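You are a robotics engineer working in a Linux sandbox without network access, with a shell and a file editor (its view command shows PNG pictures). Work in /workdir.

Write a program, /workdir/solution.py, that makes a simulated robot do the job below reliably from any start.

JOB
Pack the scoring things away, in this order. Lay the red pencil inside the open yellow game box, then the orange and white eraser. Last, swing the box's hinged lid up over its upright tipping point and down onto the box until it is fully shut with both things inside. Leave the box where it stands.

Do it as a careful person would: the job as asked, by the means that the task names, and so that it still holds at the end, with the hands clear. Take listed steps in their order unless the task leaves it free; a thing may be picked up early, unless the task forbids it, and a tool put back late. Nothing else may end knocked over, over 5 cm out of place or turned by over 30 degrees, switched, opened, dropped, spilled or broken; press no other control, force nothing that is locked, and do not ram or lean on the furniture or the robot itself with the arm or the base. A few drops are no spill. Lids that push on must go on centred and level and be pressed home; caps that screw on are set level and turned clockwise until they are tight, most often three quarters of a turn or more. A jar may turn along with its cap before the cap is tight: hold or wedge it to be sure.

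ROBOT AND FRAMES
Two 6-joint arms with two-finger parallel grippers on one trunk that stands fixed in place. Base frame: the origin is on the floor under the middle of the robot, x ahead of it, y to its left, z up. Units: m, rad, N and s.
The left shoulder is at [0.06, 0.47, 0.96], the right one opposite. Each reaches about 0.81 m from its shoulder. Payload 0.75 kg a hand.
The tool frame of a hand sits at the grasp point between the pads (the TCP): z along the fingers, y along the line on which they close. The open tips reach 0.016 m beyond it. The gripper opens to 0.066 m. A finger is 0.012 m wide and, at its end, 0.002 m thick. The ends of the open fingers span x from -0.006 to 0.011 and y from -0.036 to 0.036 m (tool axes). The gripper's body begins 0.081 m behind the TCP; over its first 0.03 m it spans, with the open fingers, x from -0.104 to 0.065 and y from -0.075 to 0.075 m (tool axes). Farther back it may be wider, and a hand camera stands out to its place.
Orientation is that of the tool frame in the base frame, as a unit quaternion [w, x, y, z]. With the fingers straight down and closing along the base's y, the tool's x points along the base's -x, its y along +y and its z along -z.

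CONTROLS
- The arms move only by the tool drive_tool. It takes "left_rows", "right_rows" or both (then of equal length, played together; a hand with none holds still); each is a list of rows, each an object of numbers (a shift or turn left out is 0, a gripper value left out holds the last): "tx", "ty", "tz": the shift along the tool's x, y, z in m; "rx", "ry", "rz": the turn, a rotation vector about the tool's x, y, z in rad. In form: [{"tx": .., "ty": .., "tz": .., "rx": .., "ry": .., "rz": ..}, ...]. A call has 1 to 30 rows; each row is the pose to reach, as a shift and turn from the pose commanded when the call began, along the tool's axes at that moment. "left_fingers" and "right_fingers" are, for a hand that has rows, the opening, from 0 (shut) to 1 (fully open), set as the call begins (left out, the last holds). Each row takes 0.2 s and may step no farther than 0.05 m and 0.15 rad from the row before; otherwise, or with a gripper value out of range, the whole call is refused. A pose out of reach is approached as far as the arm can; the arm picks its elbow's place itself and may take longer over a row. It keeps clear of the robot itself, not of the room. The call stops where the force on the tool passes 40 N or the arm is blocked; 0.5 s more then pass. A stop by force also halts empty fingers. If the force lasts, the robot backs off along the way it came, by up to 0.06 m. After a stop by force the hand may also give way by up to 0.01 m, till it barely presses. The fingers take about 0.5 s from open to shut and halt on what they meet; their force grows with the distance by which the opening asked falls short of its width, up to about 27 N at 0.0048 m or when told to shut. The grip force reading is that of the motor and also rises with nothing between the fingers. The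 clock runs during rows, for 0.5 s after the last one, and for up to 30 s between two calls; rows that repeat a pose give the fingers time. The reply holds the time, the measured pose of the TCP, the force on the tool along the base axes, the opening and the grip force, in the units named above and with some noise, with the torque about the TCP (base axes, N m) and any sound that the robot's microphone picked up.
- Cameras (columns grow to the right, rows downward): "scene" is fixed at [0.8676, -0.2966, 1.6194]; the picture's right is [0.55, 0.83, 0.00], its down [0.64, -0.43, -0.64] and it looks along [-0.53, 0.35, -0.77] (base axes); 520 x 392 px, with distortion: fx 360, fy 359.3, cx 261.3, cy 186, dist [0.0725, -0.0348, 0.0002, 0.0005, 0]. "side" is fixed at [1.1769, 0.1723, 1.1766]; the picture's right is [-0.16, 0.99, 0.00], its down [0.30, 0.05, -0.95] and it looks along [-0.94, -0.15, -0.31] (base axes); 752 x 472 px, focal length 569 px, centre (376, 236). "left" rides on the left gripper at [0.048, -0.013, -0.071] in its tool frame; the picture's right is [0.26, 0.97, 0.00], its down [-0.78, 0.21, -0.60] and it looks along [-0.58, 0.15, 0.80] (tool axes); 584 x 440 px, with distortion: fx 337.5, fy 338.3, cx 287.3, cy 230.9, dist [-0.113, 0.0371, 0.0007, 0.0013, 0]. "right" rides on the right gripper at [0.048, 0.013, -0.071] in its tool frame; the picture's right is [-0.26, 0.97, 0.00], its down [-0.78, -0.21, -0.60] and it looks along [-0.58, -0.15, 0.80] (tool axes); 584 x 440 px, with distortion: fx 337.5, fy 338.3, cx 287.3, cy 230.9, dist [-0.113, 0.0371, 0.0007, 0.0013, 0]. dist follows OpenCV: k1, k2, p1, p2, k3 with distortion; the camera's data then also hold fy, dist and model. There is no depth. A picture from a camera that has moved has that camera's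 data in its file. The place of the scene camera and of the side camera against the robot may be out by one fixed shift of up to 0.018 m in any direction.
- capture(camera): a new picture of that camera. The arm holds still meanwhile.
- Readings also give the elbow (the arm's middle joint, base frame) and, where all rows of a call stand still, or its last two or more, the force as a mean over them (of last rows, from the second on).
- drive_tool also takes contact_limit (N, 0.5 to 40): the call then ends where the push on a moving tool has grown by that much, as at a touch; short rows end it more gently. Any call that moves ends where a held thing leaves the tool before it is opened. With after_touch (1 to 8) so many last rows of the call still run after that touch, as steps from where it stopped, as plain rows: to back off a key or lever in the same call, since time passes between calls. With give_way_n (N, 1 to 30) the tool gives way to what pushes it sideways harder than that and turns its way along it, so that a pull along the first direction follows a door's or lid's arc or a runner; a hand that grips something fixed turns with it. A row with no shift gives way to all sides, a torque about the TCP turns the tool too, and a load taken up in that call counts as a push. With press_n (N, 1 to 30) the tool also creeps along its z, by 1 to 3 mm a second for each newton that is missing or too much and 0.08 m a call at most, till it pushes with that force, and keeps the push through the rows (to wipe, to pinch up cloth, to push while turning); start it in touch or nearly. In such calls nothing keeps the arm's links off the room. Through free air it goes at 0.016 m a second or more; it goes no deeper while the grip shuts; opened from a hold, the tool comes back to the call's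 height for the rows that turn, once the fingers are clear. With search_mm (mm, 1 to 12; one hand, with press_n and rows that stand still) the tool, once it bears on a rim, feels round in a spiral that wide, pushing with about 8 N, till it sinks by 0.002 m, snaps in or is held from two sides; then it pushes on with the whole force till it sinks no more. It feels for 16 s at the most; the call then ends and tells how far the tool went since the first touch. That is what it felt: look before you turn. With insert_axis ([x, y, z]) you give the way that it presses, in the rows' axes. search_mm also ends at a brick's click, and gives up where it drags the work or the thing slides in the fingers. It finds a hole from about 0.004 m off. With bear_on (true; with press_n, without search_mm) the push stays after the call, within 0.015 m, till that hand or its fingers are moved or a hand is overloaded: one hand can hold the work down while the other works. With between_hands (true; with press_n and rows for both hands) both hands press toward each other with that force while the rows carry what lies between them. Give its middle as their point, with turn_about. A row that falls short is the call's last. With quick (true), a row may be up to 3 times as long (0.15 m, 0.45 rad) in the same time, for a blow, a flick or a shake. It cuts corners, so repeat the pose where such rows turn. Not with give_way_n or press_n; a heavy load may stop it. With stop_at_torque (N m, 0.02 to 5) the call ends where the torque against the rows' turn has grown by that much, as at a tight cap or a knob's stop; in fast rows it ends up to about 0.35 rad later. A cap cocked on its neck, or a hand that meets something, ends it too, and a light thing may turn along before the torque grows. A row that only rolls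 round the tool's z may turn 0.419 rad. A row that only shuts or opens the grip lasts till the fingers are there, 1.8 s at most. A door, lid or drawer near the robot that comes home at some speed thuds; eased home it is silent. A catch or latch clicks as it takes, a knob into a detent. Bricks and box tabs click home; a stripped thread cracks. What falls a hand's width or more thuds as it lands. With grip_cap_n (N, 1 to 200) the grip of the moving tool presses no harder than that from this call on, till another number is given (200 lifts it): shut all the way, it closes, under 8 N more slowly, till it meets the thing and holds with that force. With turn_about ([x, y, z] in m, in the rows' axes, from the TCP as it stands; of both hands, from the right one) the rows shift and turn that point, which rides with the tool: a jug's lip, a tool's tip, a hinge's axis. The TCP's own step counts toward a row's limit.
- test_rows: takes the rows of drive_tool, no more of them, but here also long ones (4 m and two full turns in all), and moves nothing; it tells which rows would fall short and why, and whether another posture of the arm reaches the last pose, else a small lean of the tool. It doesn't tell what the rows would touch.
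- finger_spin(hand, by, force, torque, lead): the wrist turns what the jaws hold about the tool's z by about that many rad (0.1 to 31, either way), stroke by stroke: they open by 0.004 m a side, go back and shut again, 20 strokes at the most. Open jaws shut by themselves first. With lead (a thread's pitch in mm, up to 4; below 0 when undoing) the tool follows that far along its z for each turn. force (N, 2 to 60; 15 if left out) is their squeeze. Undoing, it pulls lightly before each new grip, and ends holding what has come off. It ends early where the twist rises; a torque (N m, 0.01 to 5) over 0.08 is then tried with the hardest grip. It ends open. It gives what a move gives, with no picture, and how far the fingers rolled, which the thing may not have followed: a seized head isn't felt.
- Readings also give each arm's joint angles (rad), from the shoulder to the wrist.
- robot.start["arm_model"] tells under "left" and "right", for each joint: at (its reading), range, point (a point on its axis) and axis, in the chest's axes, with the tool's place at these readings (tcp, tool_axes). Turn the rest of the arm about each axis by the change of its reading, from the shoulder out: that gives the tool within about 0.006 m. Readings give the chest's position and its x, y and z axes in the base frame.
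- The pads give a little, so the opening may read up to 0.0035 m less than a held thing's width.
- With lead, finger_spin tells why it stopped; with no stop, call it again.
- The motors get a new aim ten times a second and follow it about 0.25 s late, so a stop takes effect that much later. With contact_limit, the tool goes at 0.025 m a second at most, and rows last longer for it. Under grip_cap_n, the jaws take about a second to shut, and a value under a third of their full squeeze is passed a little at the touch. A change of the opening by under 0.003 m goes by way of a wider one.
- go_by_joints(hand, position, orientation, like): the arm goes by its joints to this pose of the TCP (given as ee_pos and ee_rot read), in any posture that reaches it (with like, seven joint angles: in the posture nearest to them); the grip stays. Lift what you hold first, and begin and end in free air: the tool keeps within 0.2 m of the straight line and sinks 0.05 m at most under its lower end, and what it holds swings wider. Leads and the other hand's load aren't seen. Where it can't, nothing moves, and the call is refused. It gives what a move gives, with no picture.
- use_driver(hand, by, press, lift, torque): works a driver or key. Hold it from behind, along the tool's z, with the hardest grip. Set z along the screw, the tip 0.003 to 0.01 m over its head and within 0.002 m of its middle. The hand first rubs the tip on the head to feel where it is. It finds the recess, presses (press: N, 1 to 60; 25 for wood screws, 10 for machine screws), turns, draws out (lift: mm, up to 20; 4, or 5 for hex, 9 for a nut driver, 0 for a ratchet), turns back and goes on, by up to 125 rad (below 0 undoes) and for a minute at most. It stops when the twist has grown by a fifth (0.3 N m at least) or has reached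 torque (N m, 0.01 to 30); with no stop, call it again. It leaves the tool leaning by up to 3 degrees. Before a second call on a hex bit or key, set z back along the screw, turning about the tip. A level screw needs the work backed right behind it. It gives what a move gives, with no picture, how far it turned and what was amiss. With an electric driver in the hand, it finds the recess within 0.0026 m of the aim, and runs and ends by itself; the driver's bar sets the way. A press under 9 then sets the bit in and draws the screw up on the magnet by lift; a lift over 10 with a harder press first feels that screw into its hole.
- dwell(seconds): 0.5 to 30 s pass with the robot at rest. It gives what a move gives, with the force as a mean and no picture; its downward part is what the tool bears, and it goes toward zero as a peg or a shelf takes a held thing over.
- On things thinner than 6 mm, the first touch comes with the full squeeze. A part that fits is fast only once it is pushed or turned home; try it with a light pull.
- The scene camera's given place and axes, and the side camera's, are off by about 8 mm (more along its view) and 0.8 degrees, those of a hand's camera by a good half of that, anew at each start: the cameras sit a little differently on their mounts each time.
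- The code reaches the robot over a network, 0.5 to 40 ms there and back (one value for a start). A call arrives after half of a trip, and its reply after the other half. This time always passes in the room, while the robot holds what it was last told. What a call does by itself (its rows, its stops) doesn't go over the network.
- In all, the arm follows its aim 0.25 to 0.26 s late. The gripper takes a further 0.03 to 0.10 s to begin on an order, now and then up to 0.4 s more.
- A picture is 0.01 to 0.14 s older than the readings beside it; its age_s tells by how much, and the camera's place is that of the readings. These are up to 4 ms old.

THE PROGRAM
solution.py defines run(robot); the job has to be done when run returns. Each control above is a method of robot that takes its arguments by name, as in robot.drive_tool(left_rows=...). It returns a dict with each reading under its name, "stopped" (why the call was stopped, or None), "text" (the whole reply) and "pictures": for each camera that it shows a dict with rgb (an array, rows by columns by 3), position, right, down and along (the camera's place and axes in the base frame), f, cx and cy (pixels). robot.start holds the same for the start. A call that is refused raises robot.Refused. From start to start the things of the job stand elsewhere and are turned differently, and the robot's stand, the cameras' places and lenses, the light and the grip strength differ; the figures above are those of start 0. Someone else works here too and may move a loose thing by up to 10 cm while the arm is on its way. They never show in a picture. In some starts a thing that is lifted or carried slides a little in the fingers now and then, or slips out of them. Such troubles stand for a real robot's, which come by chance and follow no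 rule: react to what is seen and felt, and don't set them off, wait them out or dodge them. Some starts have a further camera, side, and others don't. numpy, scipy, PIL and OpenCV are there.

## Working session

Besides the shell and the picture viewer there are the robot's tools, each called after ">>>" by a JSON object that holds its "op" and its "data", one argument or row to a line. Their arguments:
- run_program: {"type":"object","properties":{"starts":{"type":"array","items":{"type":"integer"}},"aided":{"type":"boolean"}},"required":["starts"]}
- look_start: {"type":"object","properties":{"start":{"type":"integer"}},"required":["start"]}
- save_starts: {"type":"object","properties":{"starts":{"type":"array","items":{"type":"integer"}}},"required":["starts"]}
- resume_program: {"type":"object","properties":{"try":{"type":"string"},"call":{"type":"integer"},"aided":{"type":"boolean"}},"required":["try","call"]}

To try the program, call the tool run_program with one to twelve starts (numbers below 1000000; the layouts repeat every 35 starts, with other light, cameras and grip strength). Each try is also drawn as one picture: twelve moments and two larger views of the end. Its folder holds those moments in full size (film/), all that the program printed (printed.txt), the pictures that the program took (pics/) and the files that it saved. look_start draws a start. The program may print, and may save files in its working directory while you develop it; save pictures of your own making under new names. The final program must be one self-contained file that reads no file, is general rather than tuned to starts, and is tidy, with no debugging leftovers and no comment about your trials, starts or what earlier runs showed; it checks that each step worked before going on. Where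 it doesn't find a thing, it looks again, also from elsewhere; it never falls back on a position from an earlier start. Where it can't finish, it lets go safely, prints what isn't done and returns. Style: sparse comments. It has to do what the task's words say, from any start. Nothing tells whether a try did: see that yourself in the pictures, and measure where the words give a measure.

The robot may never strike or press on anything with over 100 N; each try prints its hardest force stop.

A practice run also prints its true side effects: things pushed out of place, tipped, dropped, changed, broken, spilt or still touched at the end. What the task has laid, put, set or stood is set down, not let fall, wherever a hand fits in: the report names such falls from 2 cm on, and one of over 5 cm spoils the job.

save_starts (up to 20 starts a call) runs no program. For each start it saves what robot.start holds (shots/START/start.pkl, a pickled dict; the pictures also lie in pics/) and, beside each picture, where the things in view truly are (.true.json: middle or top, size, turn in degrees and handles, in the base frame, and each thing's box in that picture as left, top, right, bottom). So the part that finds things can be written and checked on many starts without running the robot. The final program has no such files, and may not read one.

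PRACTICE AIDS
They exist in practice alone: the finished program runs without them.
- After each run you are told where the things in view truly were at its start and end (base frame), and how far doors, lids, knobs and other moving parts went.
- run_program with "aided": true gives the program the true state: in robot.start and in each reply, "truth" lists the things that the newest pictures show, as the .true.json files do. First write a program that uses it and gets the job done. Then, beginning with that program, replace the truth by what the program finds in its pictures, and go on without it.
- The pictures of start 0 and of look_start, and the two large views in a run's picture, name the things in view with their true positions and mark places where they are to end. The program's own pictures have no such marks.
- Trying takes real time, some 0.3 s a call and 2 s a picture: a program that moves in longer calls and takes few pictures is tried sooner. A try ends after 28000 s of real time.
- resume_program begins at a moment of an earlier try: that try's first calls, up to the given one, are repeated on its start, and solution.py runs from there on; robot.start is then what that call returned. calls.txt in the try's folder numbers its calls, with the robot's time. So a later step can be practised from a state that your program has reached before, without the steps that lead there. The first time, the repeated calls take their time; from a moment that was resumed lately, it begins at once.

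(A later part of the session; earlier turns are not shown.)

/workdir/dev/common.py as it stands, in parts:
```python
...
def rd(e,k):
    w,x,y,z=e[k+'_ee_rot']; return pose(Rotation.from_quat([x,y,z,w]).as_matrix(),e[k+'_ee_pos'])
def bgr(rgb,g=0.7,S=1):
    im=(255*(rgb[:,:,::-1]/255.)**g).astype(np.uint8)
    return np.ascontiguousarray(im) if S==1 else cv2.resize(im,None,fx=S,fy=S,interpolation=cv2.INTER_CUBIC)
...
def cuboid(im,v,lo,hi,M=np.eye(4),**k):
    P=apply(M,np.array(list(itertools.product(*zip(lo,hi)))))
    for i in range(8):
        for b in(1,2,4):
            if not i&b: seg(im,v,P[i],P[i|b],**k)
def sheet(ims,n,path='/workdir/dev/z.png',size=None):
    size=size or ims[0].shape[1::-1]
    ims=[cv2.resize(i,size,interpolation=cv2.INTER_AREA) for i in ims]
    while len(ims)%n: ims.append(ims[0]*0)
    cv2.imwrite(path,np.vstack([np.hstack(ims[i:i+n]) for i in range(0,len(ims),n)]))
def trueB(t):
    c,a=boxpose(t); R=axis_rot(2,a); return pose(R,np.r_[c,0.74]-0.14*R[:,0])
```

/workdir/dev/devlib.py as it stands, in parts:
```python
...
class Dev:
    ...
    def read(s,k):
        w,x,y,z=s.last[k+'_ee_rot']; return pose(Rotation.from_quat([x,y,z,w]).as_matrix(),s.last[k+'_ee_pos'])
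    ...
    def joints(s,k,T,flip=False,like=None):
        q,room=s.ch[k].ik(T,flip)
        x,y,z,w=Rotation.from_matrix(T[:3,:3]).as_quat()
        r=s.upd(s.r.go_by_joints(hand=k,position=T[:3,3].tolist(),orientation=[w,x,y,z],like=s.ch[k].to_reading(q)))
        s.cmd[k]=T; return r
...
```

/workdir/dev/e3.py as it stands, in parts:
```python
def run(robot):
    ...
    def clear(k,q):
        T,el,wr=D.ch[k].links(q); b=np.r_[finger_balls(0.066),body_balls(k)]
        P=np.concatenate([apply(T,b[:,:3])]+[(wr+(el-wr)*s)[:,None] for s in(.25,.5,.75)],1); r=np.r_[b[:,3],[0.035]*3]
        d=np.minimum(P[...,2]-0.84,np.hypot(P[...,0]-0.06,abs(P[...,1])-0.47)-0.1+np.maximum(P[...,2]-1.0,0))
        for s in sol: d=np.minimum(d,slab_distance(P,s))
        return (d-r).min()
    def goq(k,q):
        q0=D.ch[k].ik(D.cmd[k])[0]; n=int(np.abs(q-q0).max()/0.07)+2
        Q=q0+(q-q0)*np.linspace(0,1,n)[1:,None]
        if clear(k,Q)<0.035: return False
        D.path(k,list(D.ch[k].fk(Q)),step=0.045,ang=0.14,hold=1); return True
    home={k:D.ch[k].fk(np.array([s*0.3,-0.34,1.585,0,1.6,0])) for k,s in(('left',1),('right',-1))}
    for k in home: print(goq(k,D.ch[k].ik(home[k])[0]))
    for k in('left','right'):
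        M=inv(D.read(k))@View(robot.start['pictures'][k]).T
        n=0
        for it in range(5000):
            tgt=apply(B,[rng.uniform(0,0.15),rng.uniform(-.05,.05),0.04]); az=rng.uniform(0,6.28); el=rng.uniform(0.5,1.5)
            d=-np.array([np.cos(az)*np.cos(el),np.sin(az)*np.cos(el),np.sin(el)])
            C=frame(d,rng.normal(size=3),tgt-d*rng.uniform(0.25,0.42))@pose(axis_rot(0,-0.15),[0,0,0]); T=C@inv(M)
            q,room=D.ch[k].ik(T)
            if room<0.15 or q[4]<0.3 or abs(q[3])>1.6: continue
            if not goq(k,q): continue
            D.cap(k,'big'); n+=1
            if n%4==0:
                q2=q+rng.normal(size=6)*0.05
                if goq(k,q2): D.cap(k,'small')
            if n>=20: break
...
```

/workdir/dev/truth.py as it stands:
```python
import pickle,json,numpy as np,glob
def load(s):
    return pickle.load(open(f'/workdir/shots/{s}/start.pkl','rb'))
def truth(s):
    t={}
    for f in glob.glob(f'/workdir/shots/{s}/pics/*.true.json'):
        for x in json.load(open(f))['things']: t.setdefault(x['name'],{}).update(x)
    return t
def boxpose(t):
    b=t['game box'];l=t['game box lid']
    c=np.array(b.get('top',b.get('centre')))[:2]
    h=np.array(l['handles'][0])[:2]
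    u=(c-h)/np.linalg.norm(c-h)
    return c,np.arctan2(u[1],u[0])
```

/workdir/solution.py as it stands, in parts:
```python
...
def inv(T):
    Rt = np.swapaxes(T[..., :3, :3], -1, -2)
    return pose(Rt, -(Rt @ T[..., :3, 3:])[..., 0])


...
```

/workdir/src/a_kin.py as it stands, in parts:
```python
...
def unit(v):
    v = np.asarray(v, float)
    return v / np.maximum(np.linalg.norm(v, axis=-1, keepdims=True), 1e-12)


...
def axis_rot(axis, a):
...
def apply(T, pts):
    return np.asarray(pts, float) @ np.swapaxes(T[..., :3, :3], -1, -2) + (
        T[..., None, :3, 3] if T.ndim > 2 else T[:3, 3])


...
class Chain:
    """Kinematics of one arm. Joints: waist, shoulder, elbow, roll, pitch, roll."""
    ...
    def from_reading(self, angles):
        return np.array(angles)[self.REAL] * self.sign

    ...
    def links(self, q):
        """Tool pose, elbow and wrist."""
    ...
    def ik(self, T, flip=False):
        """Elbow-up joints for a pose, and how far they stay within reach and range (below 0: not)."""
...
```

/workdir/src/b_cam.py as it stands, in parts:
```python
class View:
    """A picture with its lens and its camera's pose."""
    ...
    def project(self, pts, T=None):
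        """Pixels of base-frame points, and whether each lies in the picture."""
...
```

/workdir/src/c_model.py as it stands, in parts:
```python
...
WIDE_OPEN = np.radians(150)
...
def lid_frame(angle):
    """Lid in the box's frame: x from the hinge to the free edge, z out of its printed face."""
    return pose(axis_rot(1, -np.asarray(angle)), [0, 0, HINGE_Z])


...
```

```bash
cd /workdir; cat > dev/t2.py <<'E'
exec(open('/workdir/dev/common.py').read())
ims=[]
for s in (0,4,14,16):
    D=pickle.load(open(f'runs/005_start{s}/log.pkl','rb')); B=trueB(truth(s))
    for e in D['log'][2:50:12]:
        v=View(e['pic']); im=bgr(v.rgb,0.8)
        cuboid(im,v,[0,-0.1,0],[0.28,0.1,0.036],B); cuboid(im,v,[0,-0.1,0],[0.28,0.1,0],B@lid_frame(WIDE_OPEN)); ims.append(im)
sheet(ims,4,size=(486,366))
np.set_printoptions(precision=1,suppress=True,linewidth=200)
D=pickle.load(open(f'runs/005_start0/log.pkl','rb'))
prev={}
for e in D['log'][:22]:
    k=e['cam']
    if k=='scene': continue
    c=Chain(D['start'],k); qc=c.ik(e['cmd'][k])[0]; qm=c.from_reading(e[k+'_joint angles'])
    if k in prev: print(e['tag'][:3],np.sign(qc-prev[k]).astype(int),(qm-qc)*1000,(rd(e,k)[:3,3]-e['cmd'][k][:3,3])*1000,qc)
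    prev[k]=qc
E
python3 dev/t2.py
```

```text
big [ 1 -1  1 -1 -1  1] [-2.  30.9 -9.8 16.3  6.3 -8.8] [  1.7  -1.7 -13.2] [-0.5  0.1  1.9 -0.9  0.6  2.1]
big [-1  1 -1 -1  1 -1] [ 1.  -5.2  4.2 16.3 -9.9 -2.3] [ 0.3  2.1 -1.9] [-0.6  0.3  1.9 -1.4  0.8 -2.8]
big [ 1 -1 -1  1  1  1] [-5.1 32.   1.9  4.   3.1 -8.7] [ -1.1  -1.2 -16.4] [-0.6  0.2  1.5 -0.3  1.2 -0.5]
sma [ 1 -1  1  1  1 -1] [-2.1 30.5  1.5  3.8  1.2  3.4] [  0.5  -0.6 -15.2] [-0.6  0.2  1.5 -0.3  1.2 -0.6]
big [-1  1 -1  1 -1  1] [ 0.2  3.8  2.7  7.9 11.9 -3. ] [ 0.5  2.7 -4. ] [-1.2  0.4  1.2  0.3  1.1  0.3]
big [ 1 -1  1 -1 -1  1] [ -2.1  36.7  -7.2  19.3  12.  -19.6] [ -0.    0.7 -17.1] [-1.2  0.2  1.9  0.1  0.4  2.1]
big [-1  1 -1  1  1 -1] [-0.   4.3 13.6  2.4 -1.2  0.9] [ 0.3  1.5 -6.3] [-1.6  0.6  0.9  0.7  1.5  1.1]
big [ 1 -1  1 -1 -1 -1] [-0.5 39.9 -9.  15.7  6.7 -2.5] [  0.9   1.1 -19.2] [-0.6  0.5  1.4 -0.6  1.  -0.6]
sma [ 1 -1 -1  1  1  1] [ -6.4  36.   -3.   14.    1.9 -14.2] [  0.4  -1.8 -19.5] [-0.5  0.3  1.4 -0.6  1.1 -0.5]
big [-1  1  1 -1  1 -1] [ 0.4  1.8 -9.7 12.8  0.2 -1.4] [2.9 1.1 0.6] [-0.6  0.4  1.5 -0.7  1.1 -2.2]
big [-1  1 -1  1  1  1] [-0.1  6.7 -2.9  8.6  9.6 -8.5] [ 1.1  2.3 -3.8] [-0.8  0.6  1.  -0.2  1.4 -0.1]
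big [ 1 -1  1 -1 -1 -1] [-2.2 24.  -6.  11.5 -2.5 -5.5] [ 0.3  0.1 -9.1] [-0.5  0.1  2.2 -1.4  0.8 -1.2]
big [-1  1 -1  1  1  1] [ 0.9  3.5  5.1 11.3  7.9 -7.5] [-0.1  2.5 -4.9] [-0.8  0.7  0.8 -0.2  1.   1.2]
sma [ 1 -1  1  1 -1  1] [-1.6 26.  -6.6  9.7  8.2 -4.4] [ -0.3   0.3 -14.5] [-0.8  0.7  0.9 -0.2  1.   1.2]
big [ 1 -1  1 -1  1 -1] [-1.4 31.2 -2.9 12.4 -5.9  7.6] [ -0.8   1.5 -16.2] [-0.6  0.5  1.7 -1.1  1.1 -2.3]
big [ 1  1 -1  1  1 -1] [-3.4 -5.7 18.5  5.  -8.   5.6] [-1.7  0.2 -3.1] [-0.6  0.6  0.9 -0.7  1.6 -2.8]
big [-1 -1  1  1 -1  1] [  1.9  41.5  -4.9  21.4   2.9 -16.1] [  2.1   1.9 -22.5] [-1.1  0.4  1.6 -0.5  0.5  2.7]
big [-1 -1  1  1 -1 -1] [ -2.1  27.8  -1.3  20.1   4.5 -11.9] [  1.    0.5 -11.1] [-1.1 -0.1  2.1  0.   0.4 -2.5]
sma [-1  1 -1  1 -1 -1] [  0.6  -3.6  14.2  24.1  -1.  -12.8] [ 0.2  5.1 -3.8] [-1.1 -0.   2.1  0.   0.4 -2.5]
big [-1  1 -1  1  1  1] [-1.6  6.7 10.  10.5 -1.1 -6.2] [ 0.6  0.7 -6.7] [-1.5  0.6  0.9  0.5  1.5  1.8]
big [ 1 -1  1  1 -1  1] [-2.7 47.2 -1.4  8.7  3.2 -9.2] [ -0.1   0.6 -23.3] [-1.5  0.5  1.4  0.7  1.1  2.7]
```

View /workdir/dev/z.png

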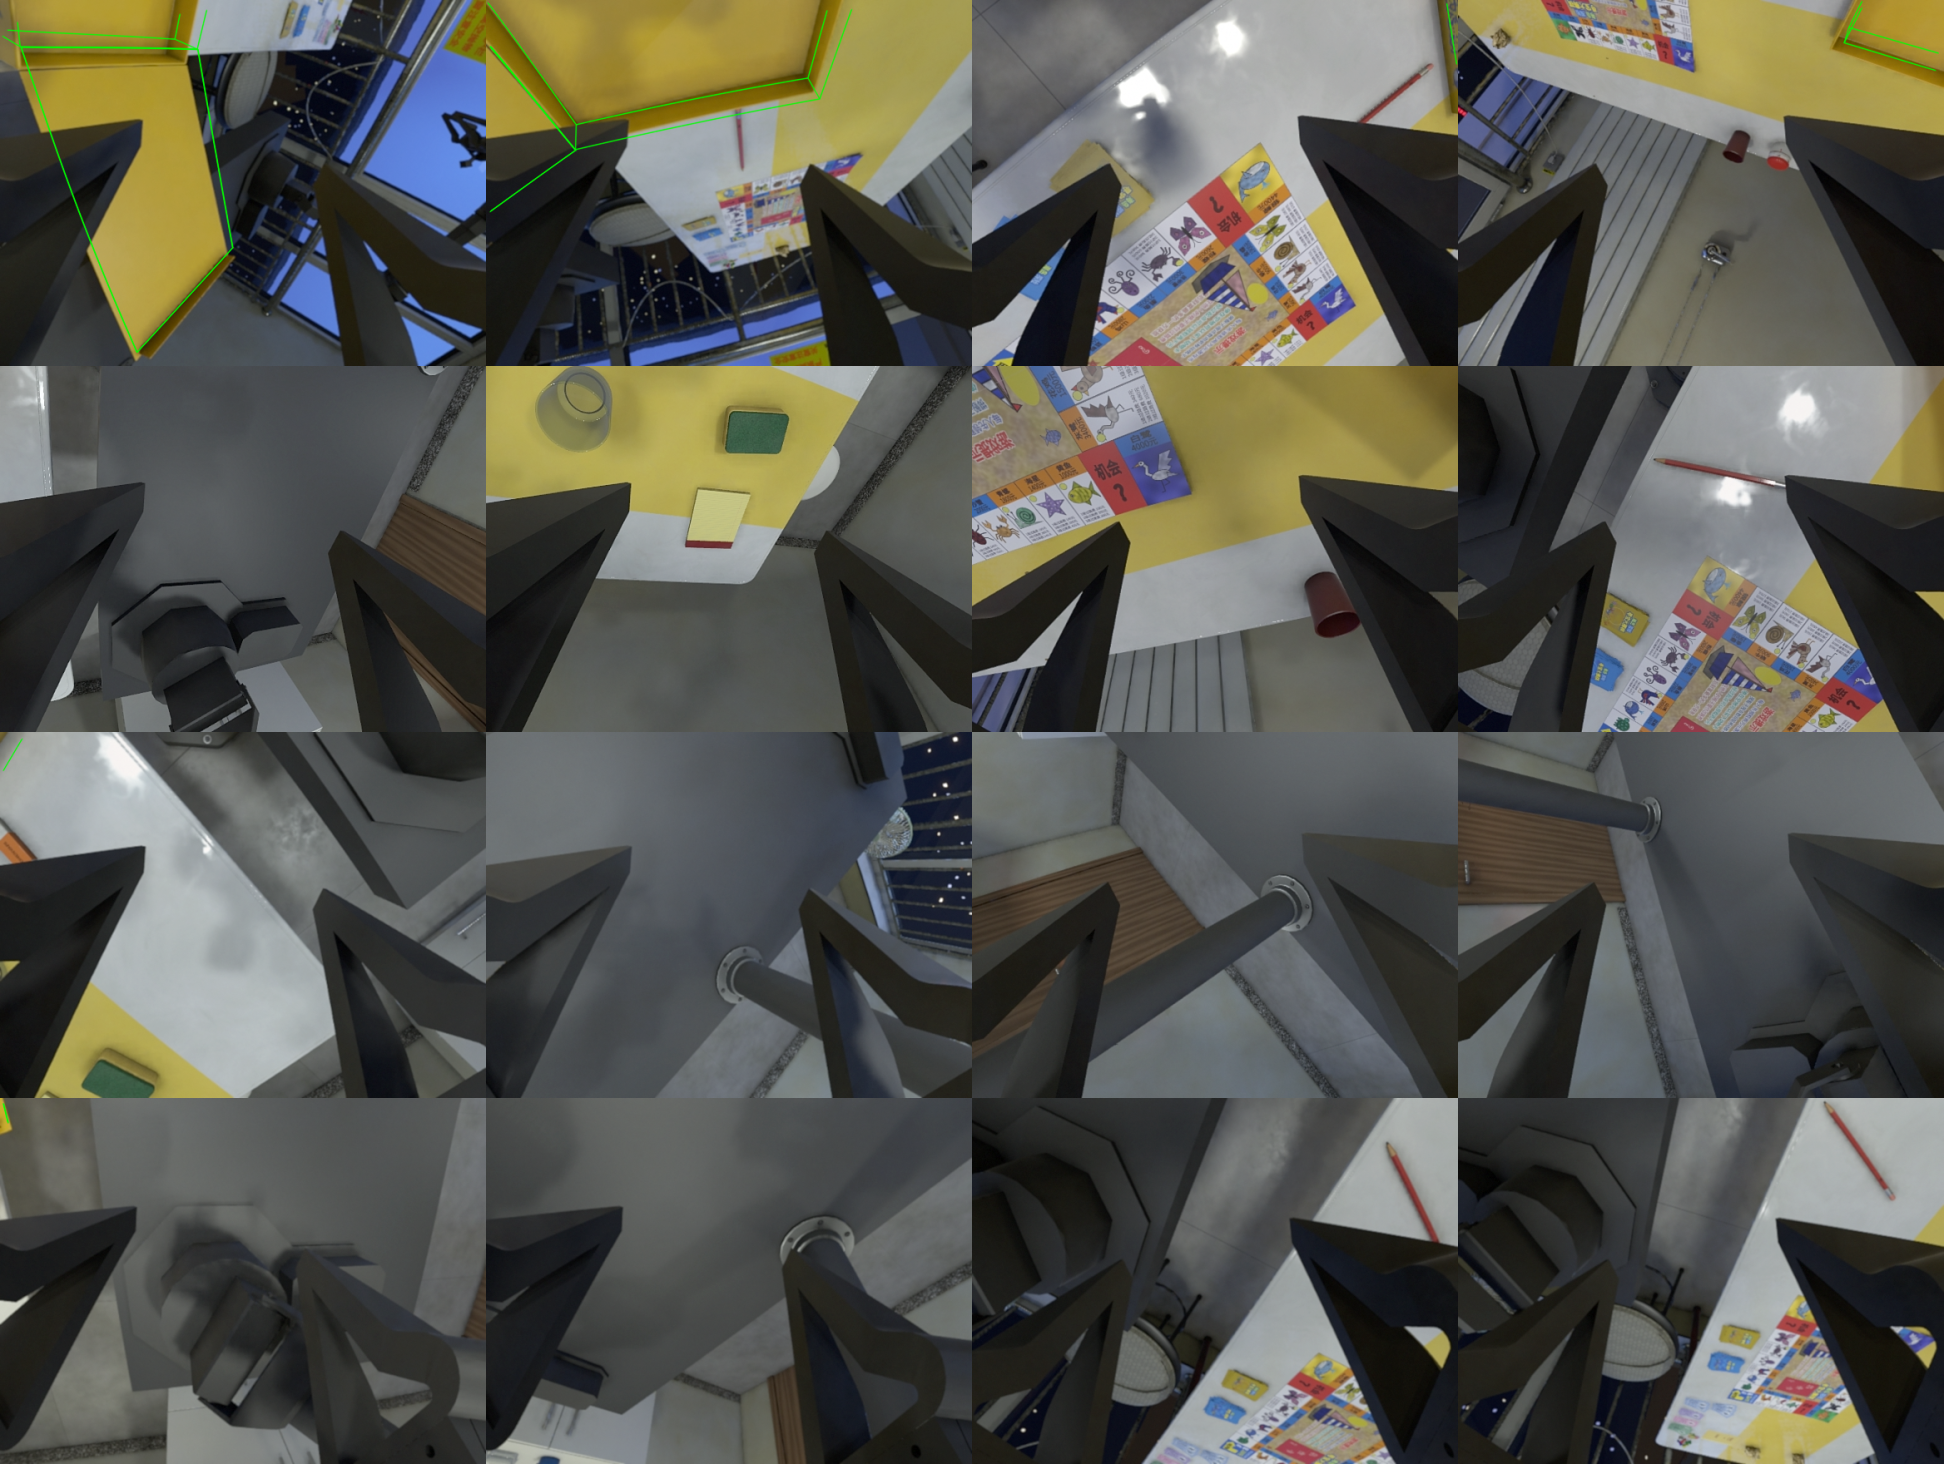

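```bash
cd /workdir; python3 - <<'E'
s=open('dev/e3.py').read()
s=s.replace("M=inv(D.read(k))@View(robot.start['pictures'][k]).T","M=MM[k]")
s=s.replace("    sol=[","    MM={k:inv(D.read(k))@View(robot.start['pictures'][k]).T for k in('left','right')}\n    sol=[")
s=s.replace("for k in home: print(goq(k,D.ch[k].ik(home[k])[0]))","for k in home: D.joints(k,home[k])")
s=s.replace("P[...,2]-0.84,","P[...,2]-0.82,").replace("rng.uniform(0.25,0.42)","rng.uniform(0.22,0.42)")
open('dev/e3.py','w').write(s)
E
cat src/*.py dev/devlib.py dev/e3.py > solution.py; rm -rf runs/005*/pics
```

```text
(no output)
```

>>> {"op": "run_program", "data": {
  "starts": [0,4,14,16],
  "aided": true
}}

```text
start 0: the program ran to its end; ended at 310 s after 124 calls; force stops 0; side effects: none; picture: runs/006_start0/film.png
truly, at the start (base frame, m): pencil middle [0.521, -0.299, 0.744], turned -90.0 degrees; game box top [0.475, -0.082, 0.743], turned 87.0 degrees; eraser middle [0.543, 0.094, 0.746], turned -127.0 degrees; game box lid middle [0.209, -0.066, 0.85], turned to 150.0 degrees (shut 0.0, open 150.0)
truly, at the end (base frame, m): pencil middle [0.521, -0.299, 0.744], turned -90.0 degrees; game box top [0.475, -0.082, 0.743], turned 87.0 degrees; eraser middle [0.543, 0.094, 0.746], turned -127.0 degrees; game box lid middle [0.209, -0.066, 0.85], turned to 150.0 degrees (shut 0.0, open 150.0); yellow-backed silver whale card middle [0.403, -0.596, 0.746]; yellow-backed red crane card middle [0.403, -0.598, 0.745]; yellow-backed golden moth card middle [0.401, -0.597, 0.744]; yellow-backed speckled hen card middle [0.402, -0.6, 0.744]; yellow-backed night moth card middle [0.4, -0.597, 0.743]; yellow-backed turtle card middle [0.396, -0.601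, 0.741]; yellow-backed purple crab card middle [0.394, -0.599, 0.74]; yellow-backed starfish card middle [0.407, -0.603, 0.742]; yellow-backed dark blue hen card middle [0.406, -0.604, 0.741]; blue-backed grey heron card middle [0.408, -0.694, 0.744]; blue-backed golden carp card middle [0.405, -0.702, 0.746]; blue-backed green carp card middle [0.408, -0.698, 0.745]
truly, parts that move: game box lid turns from 0 (shut) to 150 (open) degrees: 150 at the start, 150 to 150 on the way, 150 at the end
left 20 True
right 20 True

start 4: the program ran to its end; ended at 325 s after 125 calls; force stops 0; side effects: none; picture: runs/006_start4/film.png
truly, at the start (base frame, m): pencil middle [0.325, -0.351, 0.744], turned -161.0 degrees; game box top [0.387, 0.068, 0.743], turned -138.0 degrees; eraser middle [0.331, 0.286, 0.746], turned -162.0 degrees; game box lid middle [0.565, -0.13, 0.85], turned to 150.0 degrees (shut 0.0, open 150.0); game box middle [0.387, 0.068, 0.758], turned -138.0 degrees
truly, at the end (base frame, m): pencil middle [0.325, -0.351, 0.744], turned -161.0 degrees; game box top [0.387, 0.068, 0.743], turned -138.0 degrees; eraser middle [0.331, 0.286, 0.746], turned -162.0 degrees; game box lid middle [0.565, -0.13, 0.85], turned to 150.0 degrees (shut 0.0, open 150.0); yellow-backed silver whale card middle [0.303, -0.596, 0.746]; blue-backed golden carp card middle [0.305, -0.702, 0.746]; blue-backed golden pheasant card middle [0.307, -0.703, 0.745]; blue-backed brown snail card middle [0.308, -0.706, 0.744]; blue-backed yellow fish card middle [0.304, -0.709, 0.742]
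truly, parts that move: game box lid turns from 0 (shut) to 150 (open) degrees: 150 at the start, 150 to 150 on the way, 150 at the end; dial turns from 0 (shut) to 355 (open) degrees: 0 at the start, 0 to 0 on the way, 0 at the end
left 20 True
right 20 True

start 14: the program ran to its end; ended at 325 s after 128 calls; force stops 0; side effects: none; picture: runs/006_start14/film.png
truly, at the start (base frame, m): pencil middle [0.452, -0.217, 0.744], turned 131.0 degrees; game box top [0.359, 0.068, 0.743], turned -177.0 degrees; eraser middle [0.457, 0.282, 0.746], turned -95.0 degrees; game box lid middle [0.374, -0.198, 0.85], turned to 150.0 degrees (shut 0.0, open 150.0); game box middle [0.359, 0.068, 0.758], turned -177.0 degrees
truly, at the end (base frame, m): pencil middle [0.452, -0.217, 0.744], turned 131.0 degrees; game box top [0.359, 0.068, 0.743], turned -177.0 degrees; eraser middle [0.457, 0.282, 0.746], turned -95.0 degrees; game box lid middle [0.374, -0.198, 0.85], turned to 150.0 degrees (shut 0.0, open 150.0); yellow-backed silver whale card middle [0.353, -0.547, 0.746]; yellow-backed golden moth card middle [0.35, -0.547, 0.744]; yellow-backed speckled hen card middle [0.351, -0.55, 0.744]; yellow-backed starfish card middle [0.356, -0.553, 0.742]; yellow-backed turtle card middle [0.345, -0.551, 0.741]; blue-backed golden carp card middle [0.354, -0.652, 0.746]; blue-backed green carp card middle [0.357, -0.648, 0.745]; blue-backed grey heron card middle [0.357, -0.644, 0.744]; blue-backed golden pheasant card middle [0.357, -0.653, 0.745]; blue-backed green snail card middle [0.355, -0.642, 0.742]; blue-backed brown snail card middle [0.357, -0.656, 0.744]; blue-backed yellow fish card middle [0.353, -0.659, 0.742]
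truly, parts that move: game box lid turns from 0 (shut) to 150 (open) degrees: 150 at the start, 150 to 150 on the way, 150 at the end
left 20 True
right 20 True

start 16: the program ran to its end; ended at 328 s after 127 calls; force stops 0; side effects: none; picture: runs/006_start16/film.png
truly, at the start (base frame, m): pencil middle [0.426, -0.299, 0.744], turned 154.0 degrees; game box top [0.433, -0.019, 0.743], turned 20.0 degrees; eraser middle [0.428, 0.221, 0.746], turned -156.0 degrees; game box lid middle [0.344, 0.232, 0.85], turned to 150.0 degrees (shut 0.0, open 150.0); game box middle [0.433, -0.019, 0.758], turned 20.0 degrees
truly, at the end (base frame, m): pencil middle [0.426, -0.299, 0.744], turned 154.0 degrees; game box top [0.433, -0.019, 0.743], turned 20.0 degrees; eraser middle [0.428, 0.221, 0.746], turned -156.0 degrees; game box lid middle [0.344, 0.232, 0.85], turned to 150.0 degrees (shut 0.0, open 150.0); yellow-backed silver whale card middle [0.403, -0.696, 0.746]; yellow-backed golden moth card middle [0.401, -0.697, 0.744]; yellow-backed red crane card middle [0.403, -0.698, 0.745]; yellow-backed night moth card middle [0.4, -0.697, 0.743]; yellow-backed speckled hen card middle [0.402, -0.7, 0.744]; yellow-backed sand crab card middle [0.398, -0.699, 0.742]; yellow-backed turtle card middle [0.396, -0.701, 0.741]; yellow-backed purple crab card middle [0.394, -0.699, 0.74]; yellow-backed starfish card middle [0.407, -0.703, 0.742]
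truly, parts that move: game box lid turns from 0 (shut) to 150 (open) degrees: 150 at the start, 150 to 150 on the way, 150 at the end; dial turns from 0 (shut) to 355 (open) degrees: 0 at the start, 0 to 0 on the way, 0 at the end
left 20 True
right 20 True
```

```bash
cd /workdir; sed -i 's/005_start{s}/006_start{s}/; /^np.set_print/,$d' dev/t2.py; python3 dev/t2.py
cat > dev/t3.py <<'E'
exec(open('/workdir/dev/common.py').read())
np.set_printoptions(precision=2,suppress=True,linewidth=200)
def grav(c,q):
    T,el,wr=c.links(q); p=T[:3,3]-0.11*T[:3,2]; S=c.shoulder
    rad=axis_rot(2,q[0])[:,0]; r=lambda x:(x-S)@rad
    fore=unit(wr-el); ax4=axis_rot(2,q[0])@axis_rot(1,q[1]+q[2]-np.pi/2)@axis_rot(0,q[3])[:,1]
    tau=np.cross(p-wr,[0,0,-1])
    return [r(el),r(wr)-r(el),r(p)-r(wr),tau@fore,tau@ax4,np.cross(-T[:3,0],[0,0,-1])@T[:3,2]]
for s in (0,4,14,16):
    D=pickle.load(open(f'runs/006_start{s}/log.pkl','rb'))
    for k in('left','right'):
        c=Chain(D['start'],k); Qc=[];Qm=[]
        for e in D['log']:
            if e['cam']==k: Qc.append(c.ik(e['cmd'][k])[0]); Qm.append(c.ik(rd(e,k))[0])
        Qc=np.array(Qc);Qm=np.array(Qm); dq=np.diff(Qc,axis=0); E=(Qm-Qc)[1:]*1000; G=np.array([grav(c,q) for q in Qm[1:]])
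        out=[]
        for j in range(6):
            g=[0*G[:,0],1.6*G[:,0]+1.2*G[:,1]+0.8*G[:,2],1.2*G[:,1]+0.8*G[:,2],G[:,3]*10,G[:,4]*10,G[:,5]][j]
            m=abs(dq[:,j])>0.06; sg=np.sign(dq[:,j]); A=np.c_[np.ones(len(g)),sg,g,sg*abs(g)][m]
            x=np.linalg.lstsq(A,E[m,j],rcond=None)[0]; out.append(f'{x.round(0)} {np.std(A@x-E[m,j]):.1f}')
        print(s,k,' | '.join(out))
E
python3 dev/t3.py
```

```text
0 left [-0. -2.  0.  0.] 1.2 | [ -1.  -6.  40. -21.] 3.8 | [-28.  28.  90. -95.] 7.0 | [ 1. -6.  7.  2.] 2.9 | [  0.  -1.  -9. -16.] 4.1 | [-1. -3.  0.  0.] 3.5
0 right [ 0. -2.  0.  0.] 1.9 | [ -2. -10.  40. -11.] 2.3 | [ -7.   4.  34. -33.] 3.7 | [-1. -4.  9.  0.] 2.8 | [ 1. -3.  5.  2.] 2.5 | [-1. -3. -2. -2.] 3.5
4 left [-0. -3.  0.  0.] 1.0 | [ -6. -18.  43.  -2.] 2.1 | [ -6.   3.  39. -29.] 3.4 | [-0. -1.  7. -4.] 2.9 | [-1. -4.  5. -3.] 3.4 | [ 1. -2.  6. -6.] 3.3
4 right [-0. -2.  0.  0.] 0.9 | [ -6. -15.  43.  -6.] 2.8 | [ 11. -25. -15.  51.] 5.5 | [ 0. -4. 12.  3.] 3.9 | [ 2. -2. -0. -3.] 3.1 | [-1. -7.  4.  7.] 4.2
14 left [-0. -2.  0.  0.] 2.0 | [ 18.  10.   9. -48.] 4.2 | [-23.   9.  81. -49.] 8.1 | [-0. -2.  5. -3.] 2.1 | [-0. -3.  1.  2.] 4.6 | [ 1. -5.  1. -0.] 4.1
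14 right [ 0. -3.  0.  0.] 2.5 | [ -4. -10.  40. -13.] 3.2 | [  4. -27.   9.  55.] 4.6 | [-0.  1.  7. -7.] 3.2 | [-1. -3.  5.  3.] 3.8 | [-0. -5.  6. -5.] 4.7
16 left [-0. -3.  0.  0.] 1.5 | [  2.  -8.  35. -21.] 2.1 | [ -9. -35.  39.  78.] 3.6 | [ 2. -4.  7. -2.] 3.5 | [  1.   1.   1. -23.] 3.4 | [-1. -6. -1. 12.] 3.9
16 right [ 0. -3.  0.  0.] 1.3 | [  2.  -4.  34. -25.] 2.5 | [ 21.  -4. -38. -14.] 3.9 | [ 1. -5.  5.  2.] 2.8 | [-1. -4.  9.  3.] 2.9 | [-0. -7.  2.  5.] 3.9
```

View /workdir/dev/z.png

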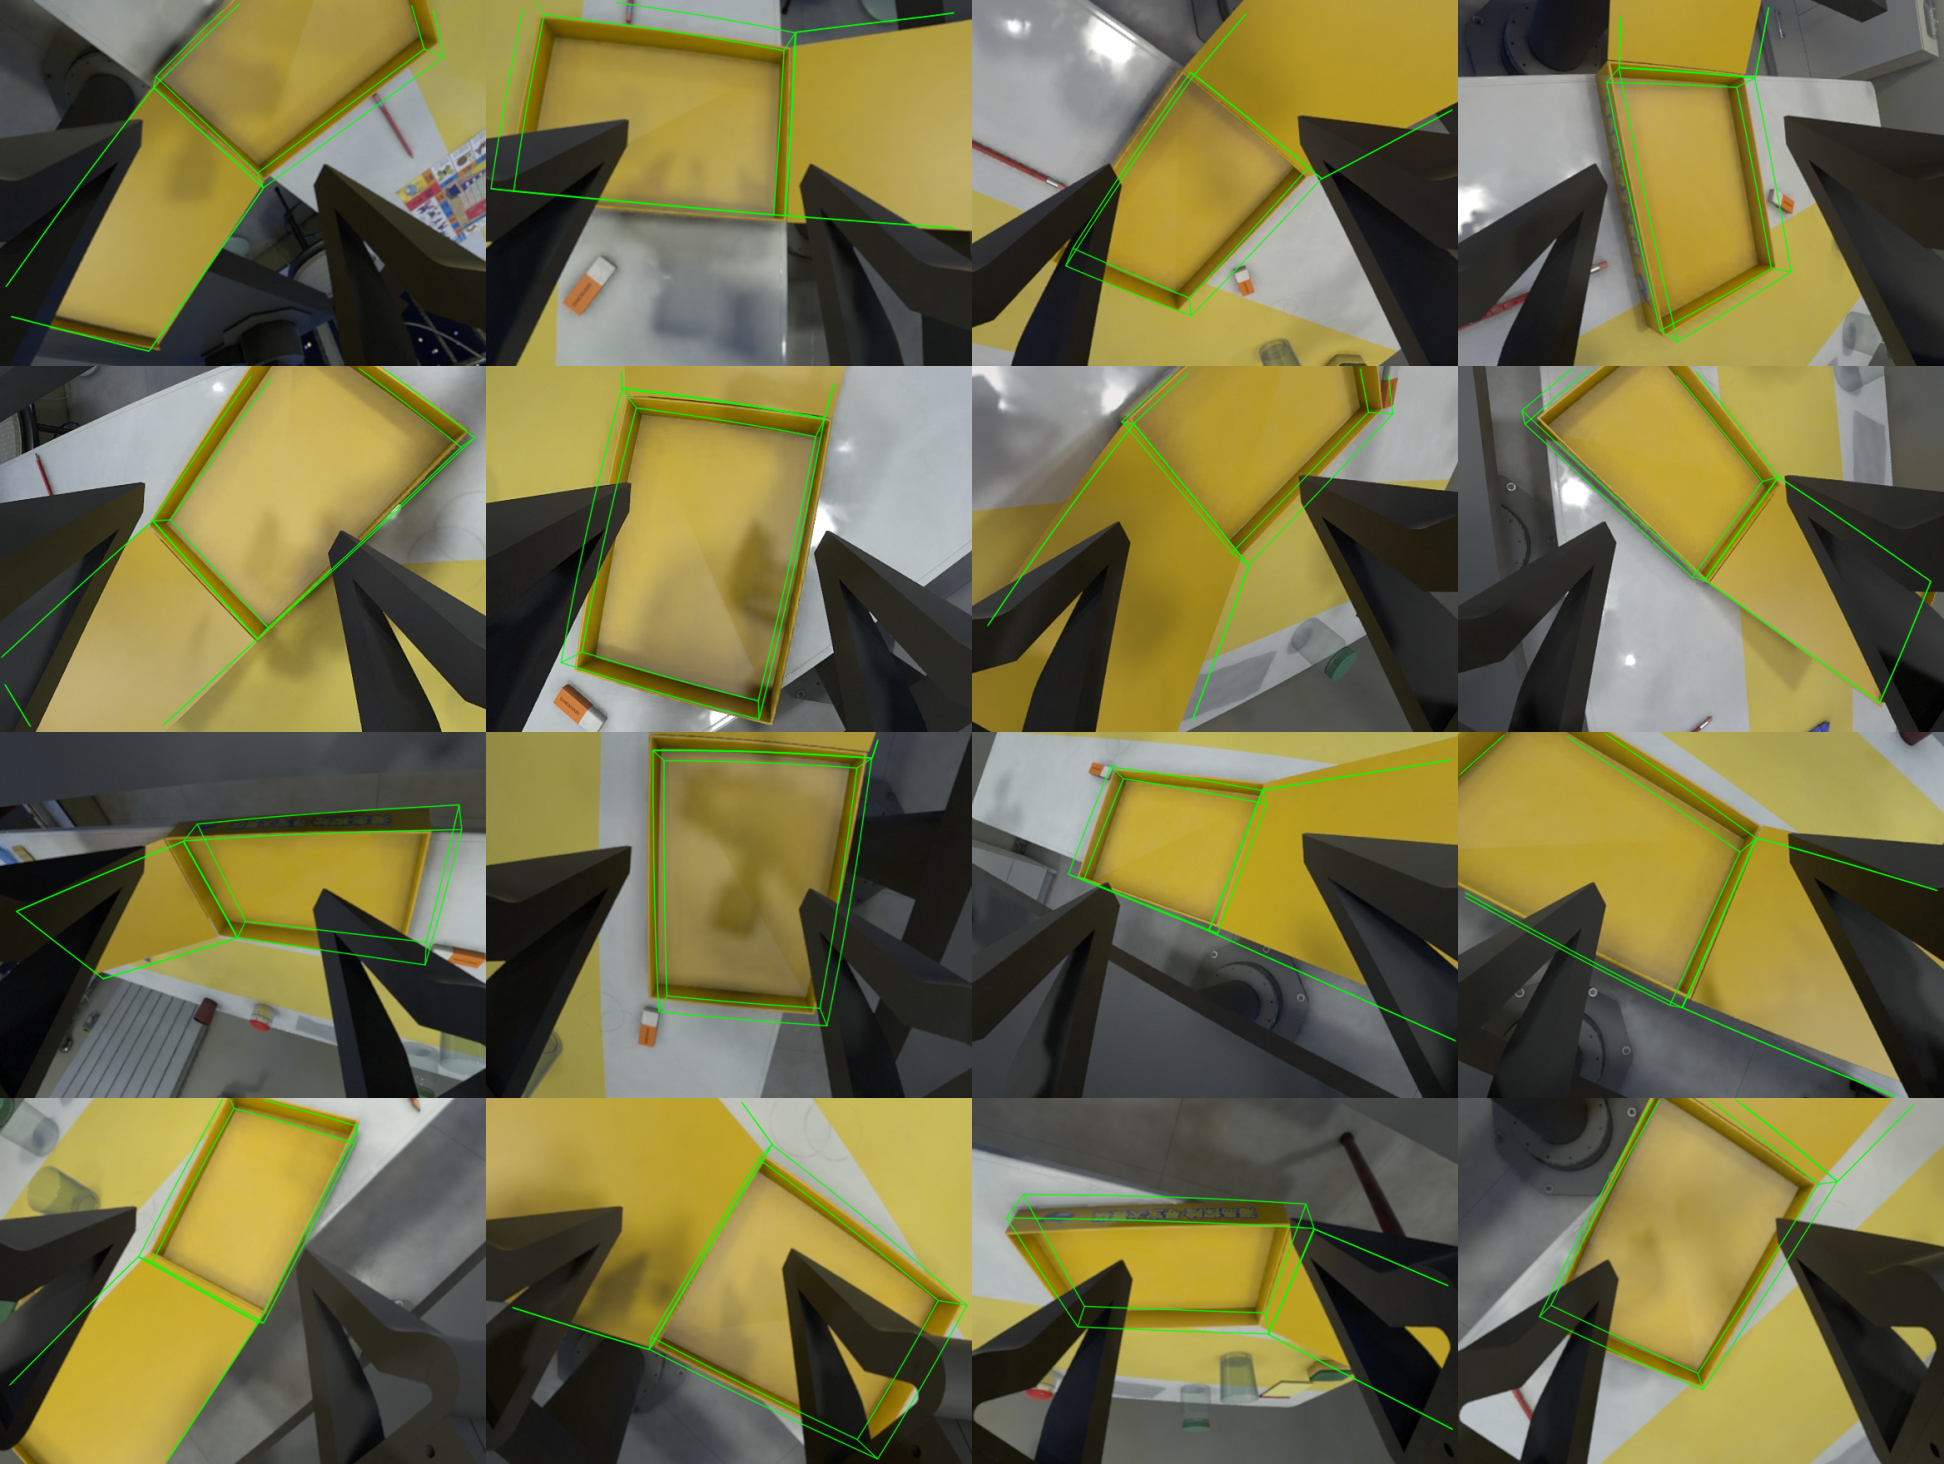

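```bash
cd /workdir; cat > dev/t4.py <<'E'
exec(open('/workdir/dev/common.py').read())
C=[]
for s in (0,4,14,16):
    D=pickle.load(open(f'runs/006_start{s}/log.pkl','rb')); t=truth(s); B=trueB(t); L=B@lid_frame(WIDE_OPEN)
    for i,e in enumerate(D['log'][:-1]):
        v=View(e['pic'])
        for n,p in (('hinge',apply(B,[0,0.1,0.036])),('hinge',apply(B,[0,-0.1,0.036])),('flap',apply(L,[0.28,0.1,0])),('flap',apply(L,[0.28,-0.1,0])),('er',np.array(t['eraser']['centre'])),('pe',np.array(t['pencil']['centre']))):
            px,ok=v.project(p)
            if ok and 70<px[0]<510 and 50<px[1]<370 and (px[1]<130 or 200<px[0]<390): C.append((n,np.linalg.norm(p-v.T[:3,3]),v,px))
ims=[]
for n,k in(('hinge',4),('flap',4),('er',2),('pe',2)):
    for _,d,v,px in sorted([c for c in C if c[0]==n],key=lambda c:c[1])[:k]:
        r=70 if n!='pe' else 130
        im=cv2.getRectSubPix(bgr(v.rgb,0.8),(2*r,2*r),tuple(map(float,px))); im=cv2.resize(im,(450,450),interpolation=cv2.INTER_CUBIC); cv2.putText(im,f'{d:.2f}',(5,20),0,0.6,(0,255,0),2); ims.append(im)
sheet(ims,4)
E
python3 dev/t4.py
```

```text
(no output)
```

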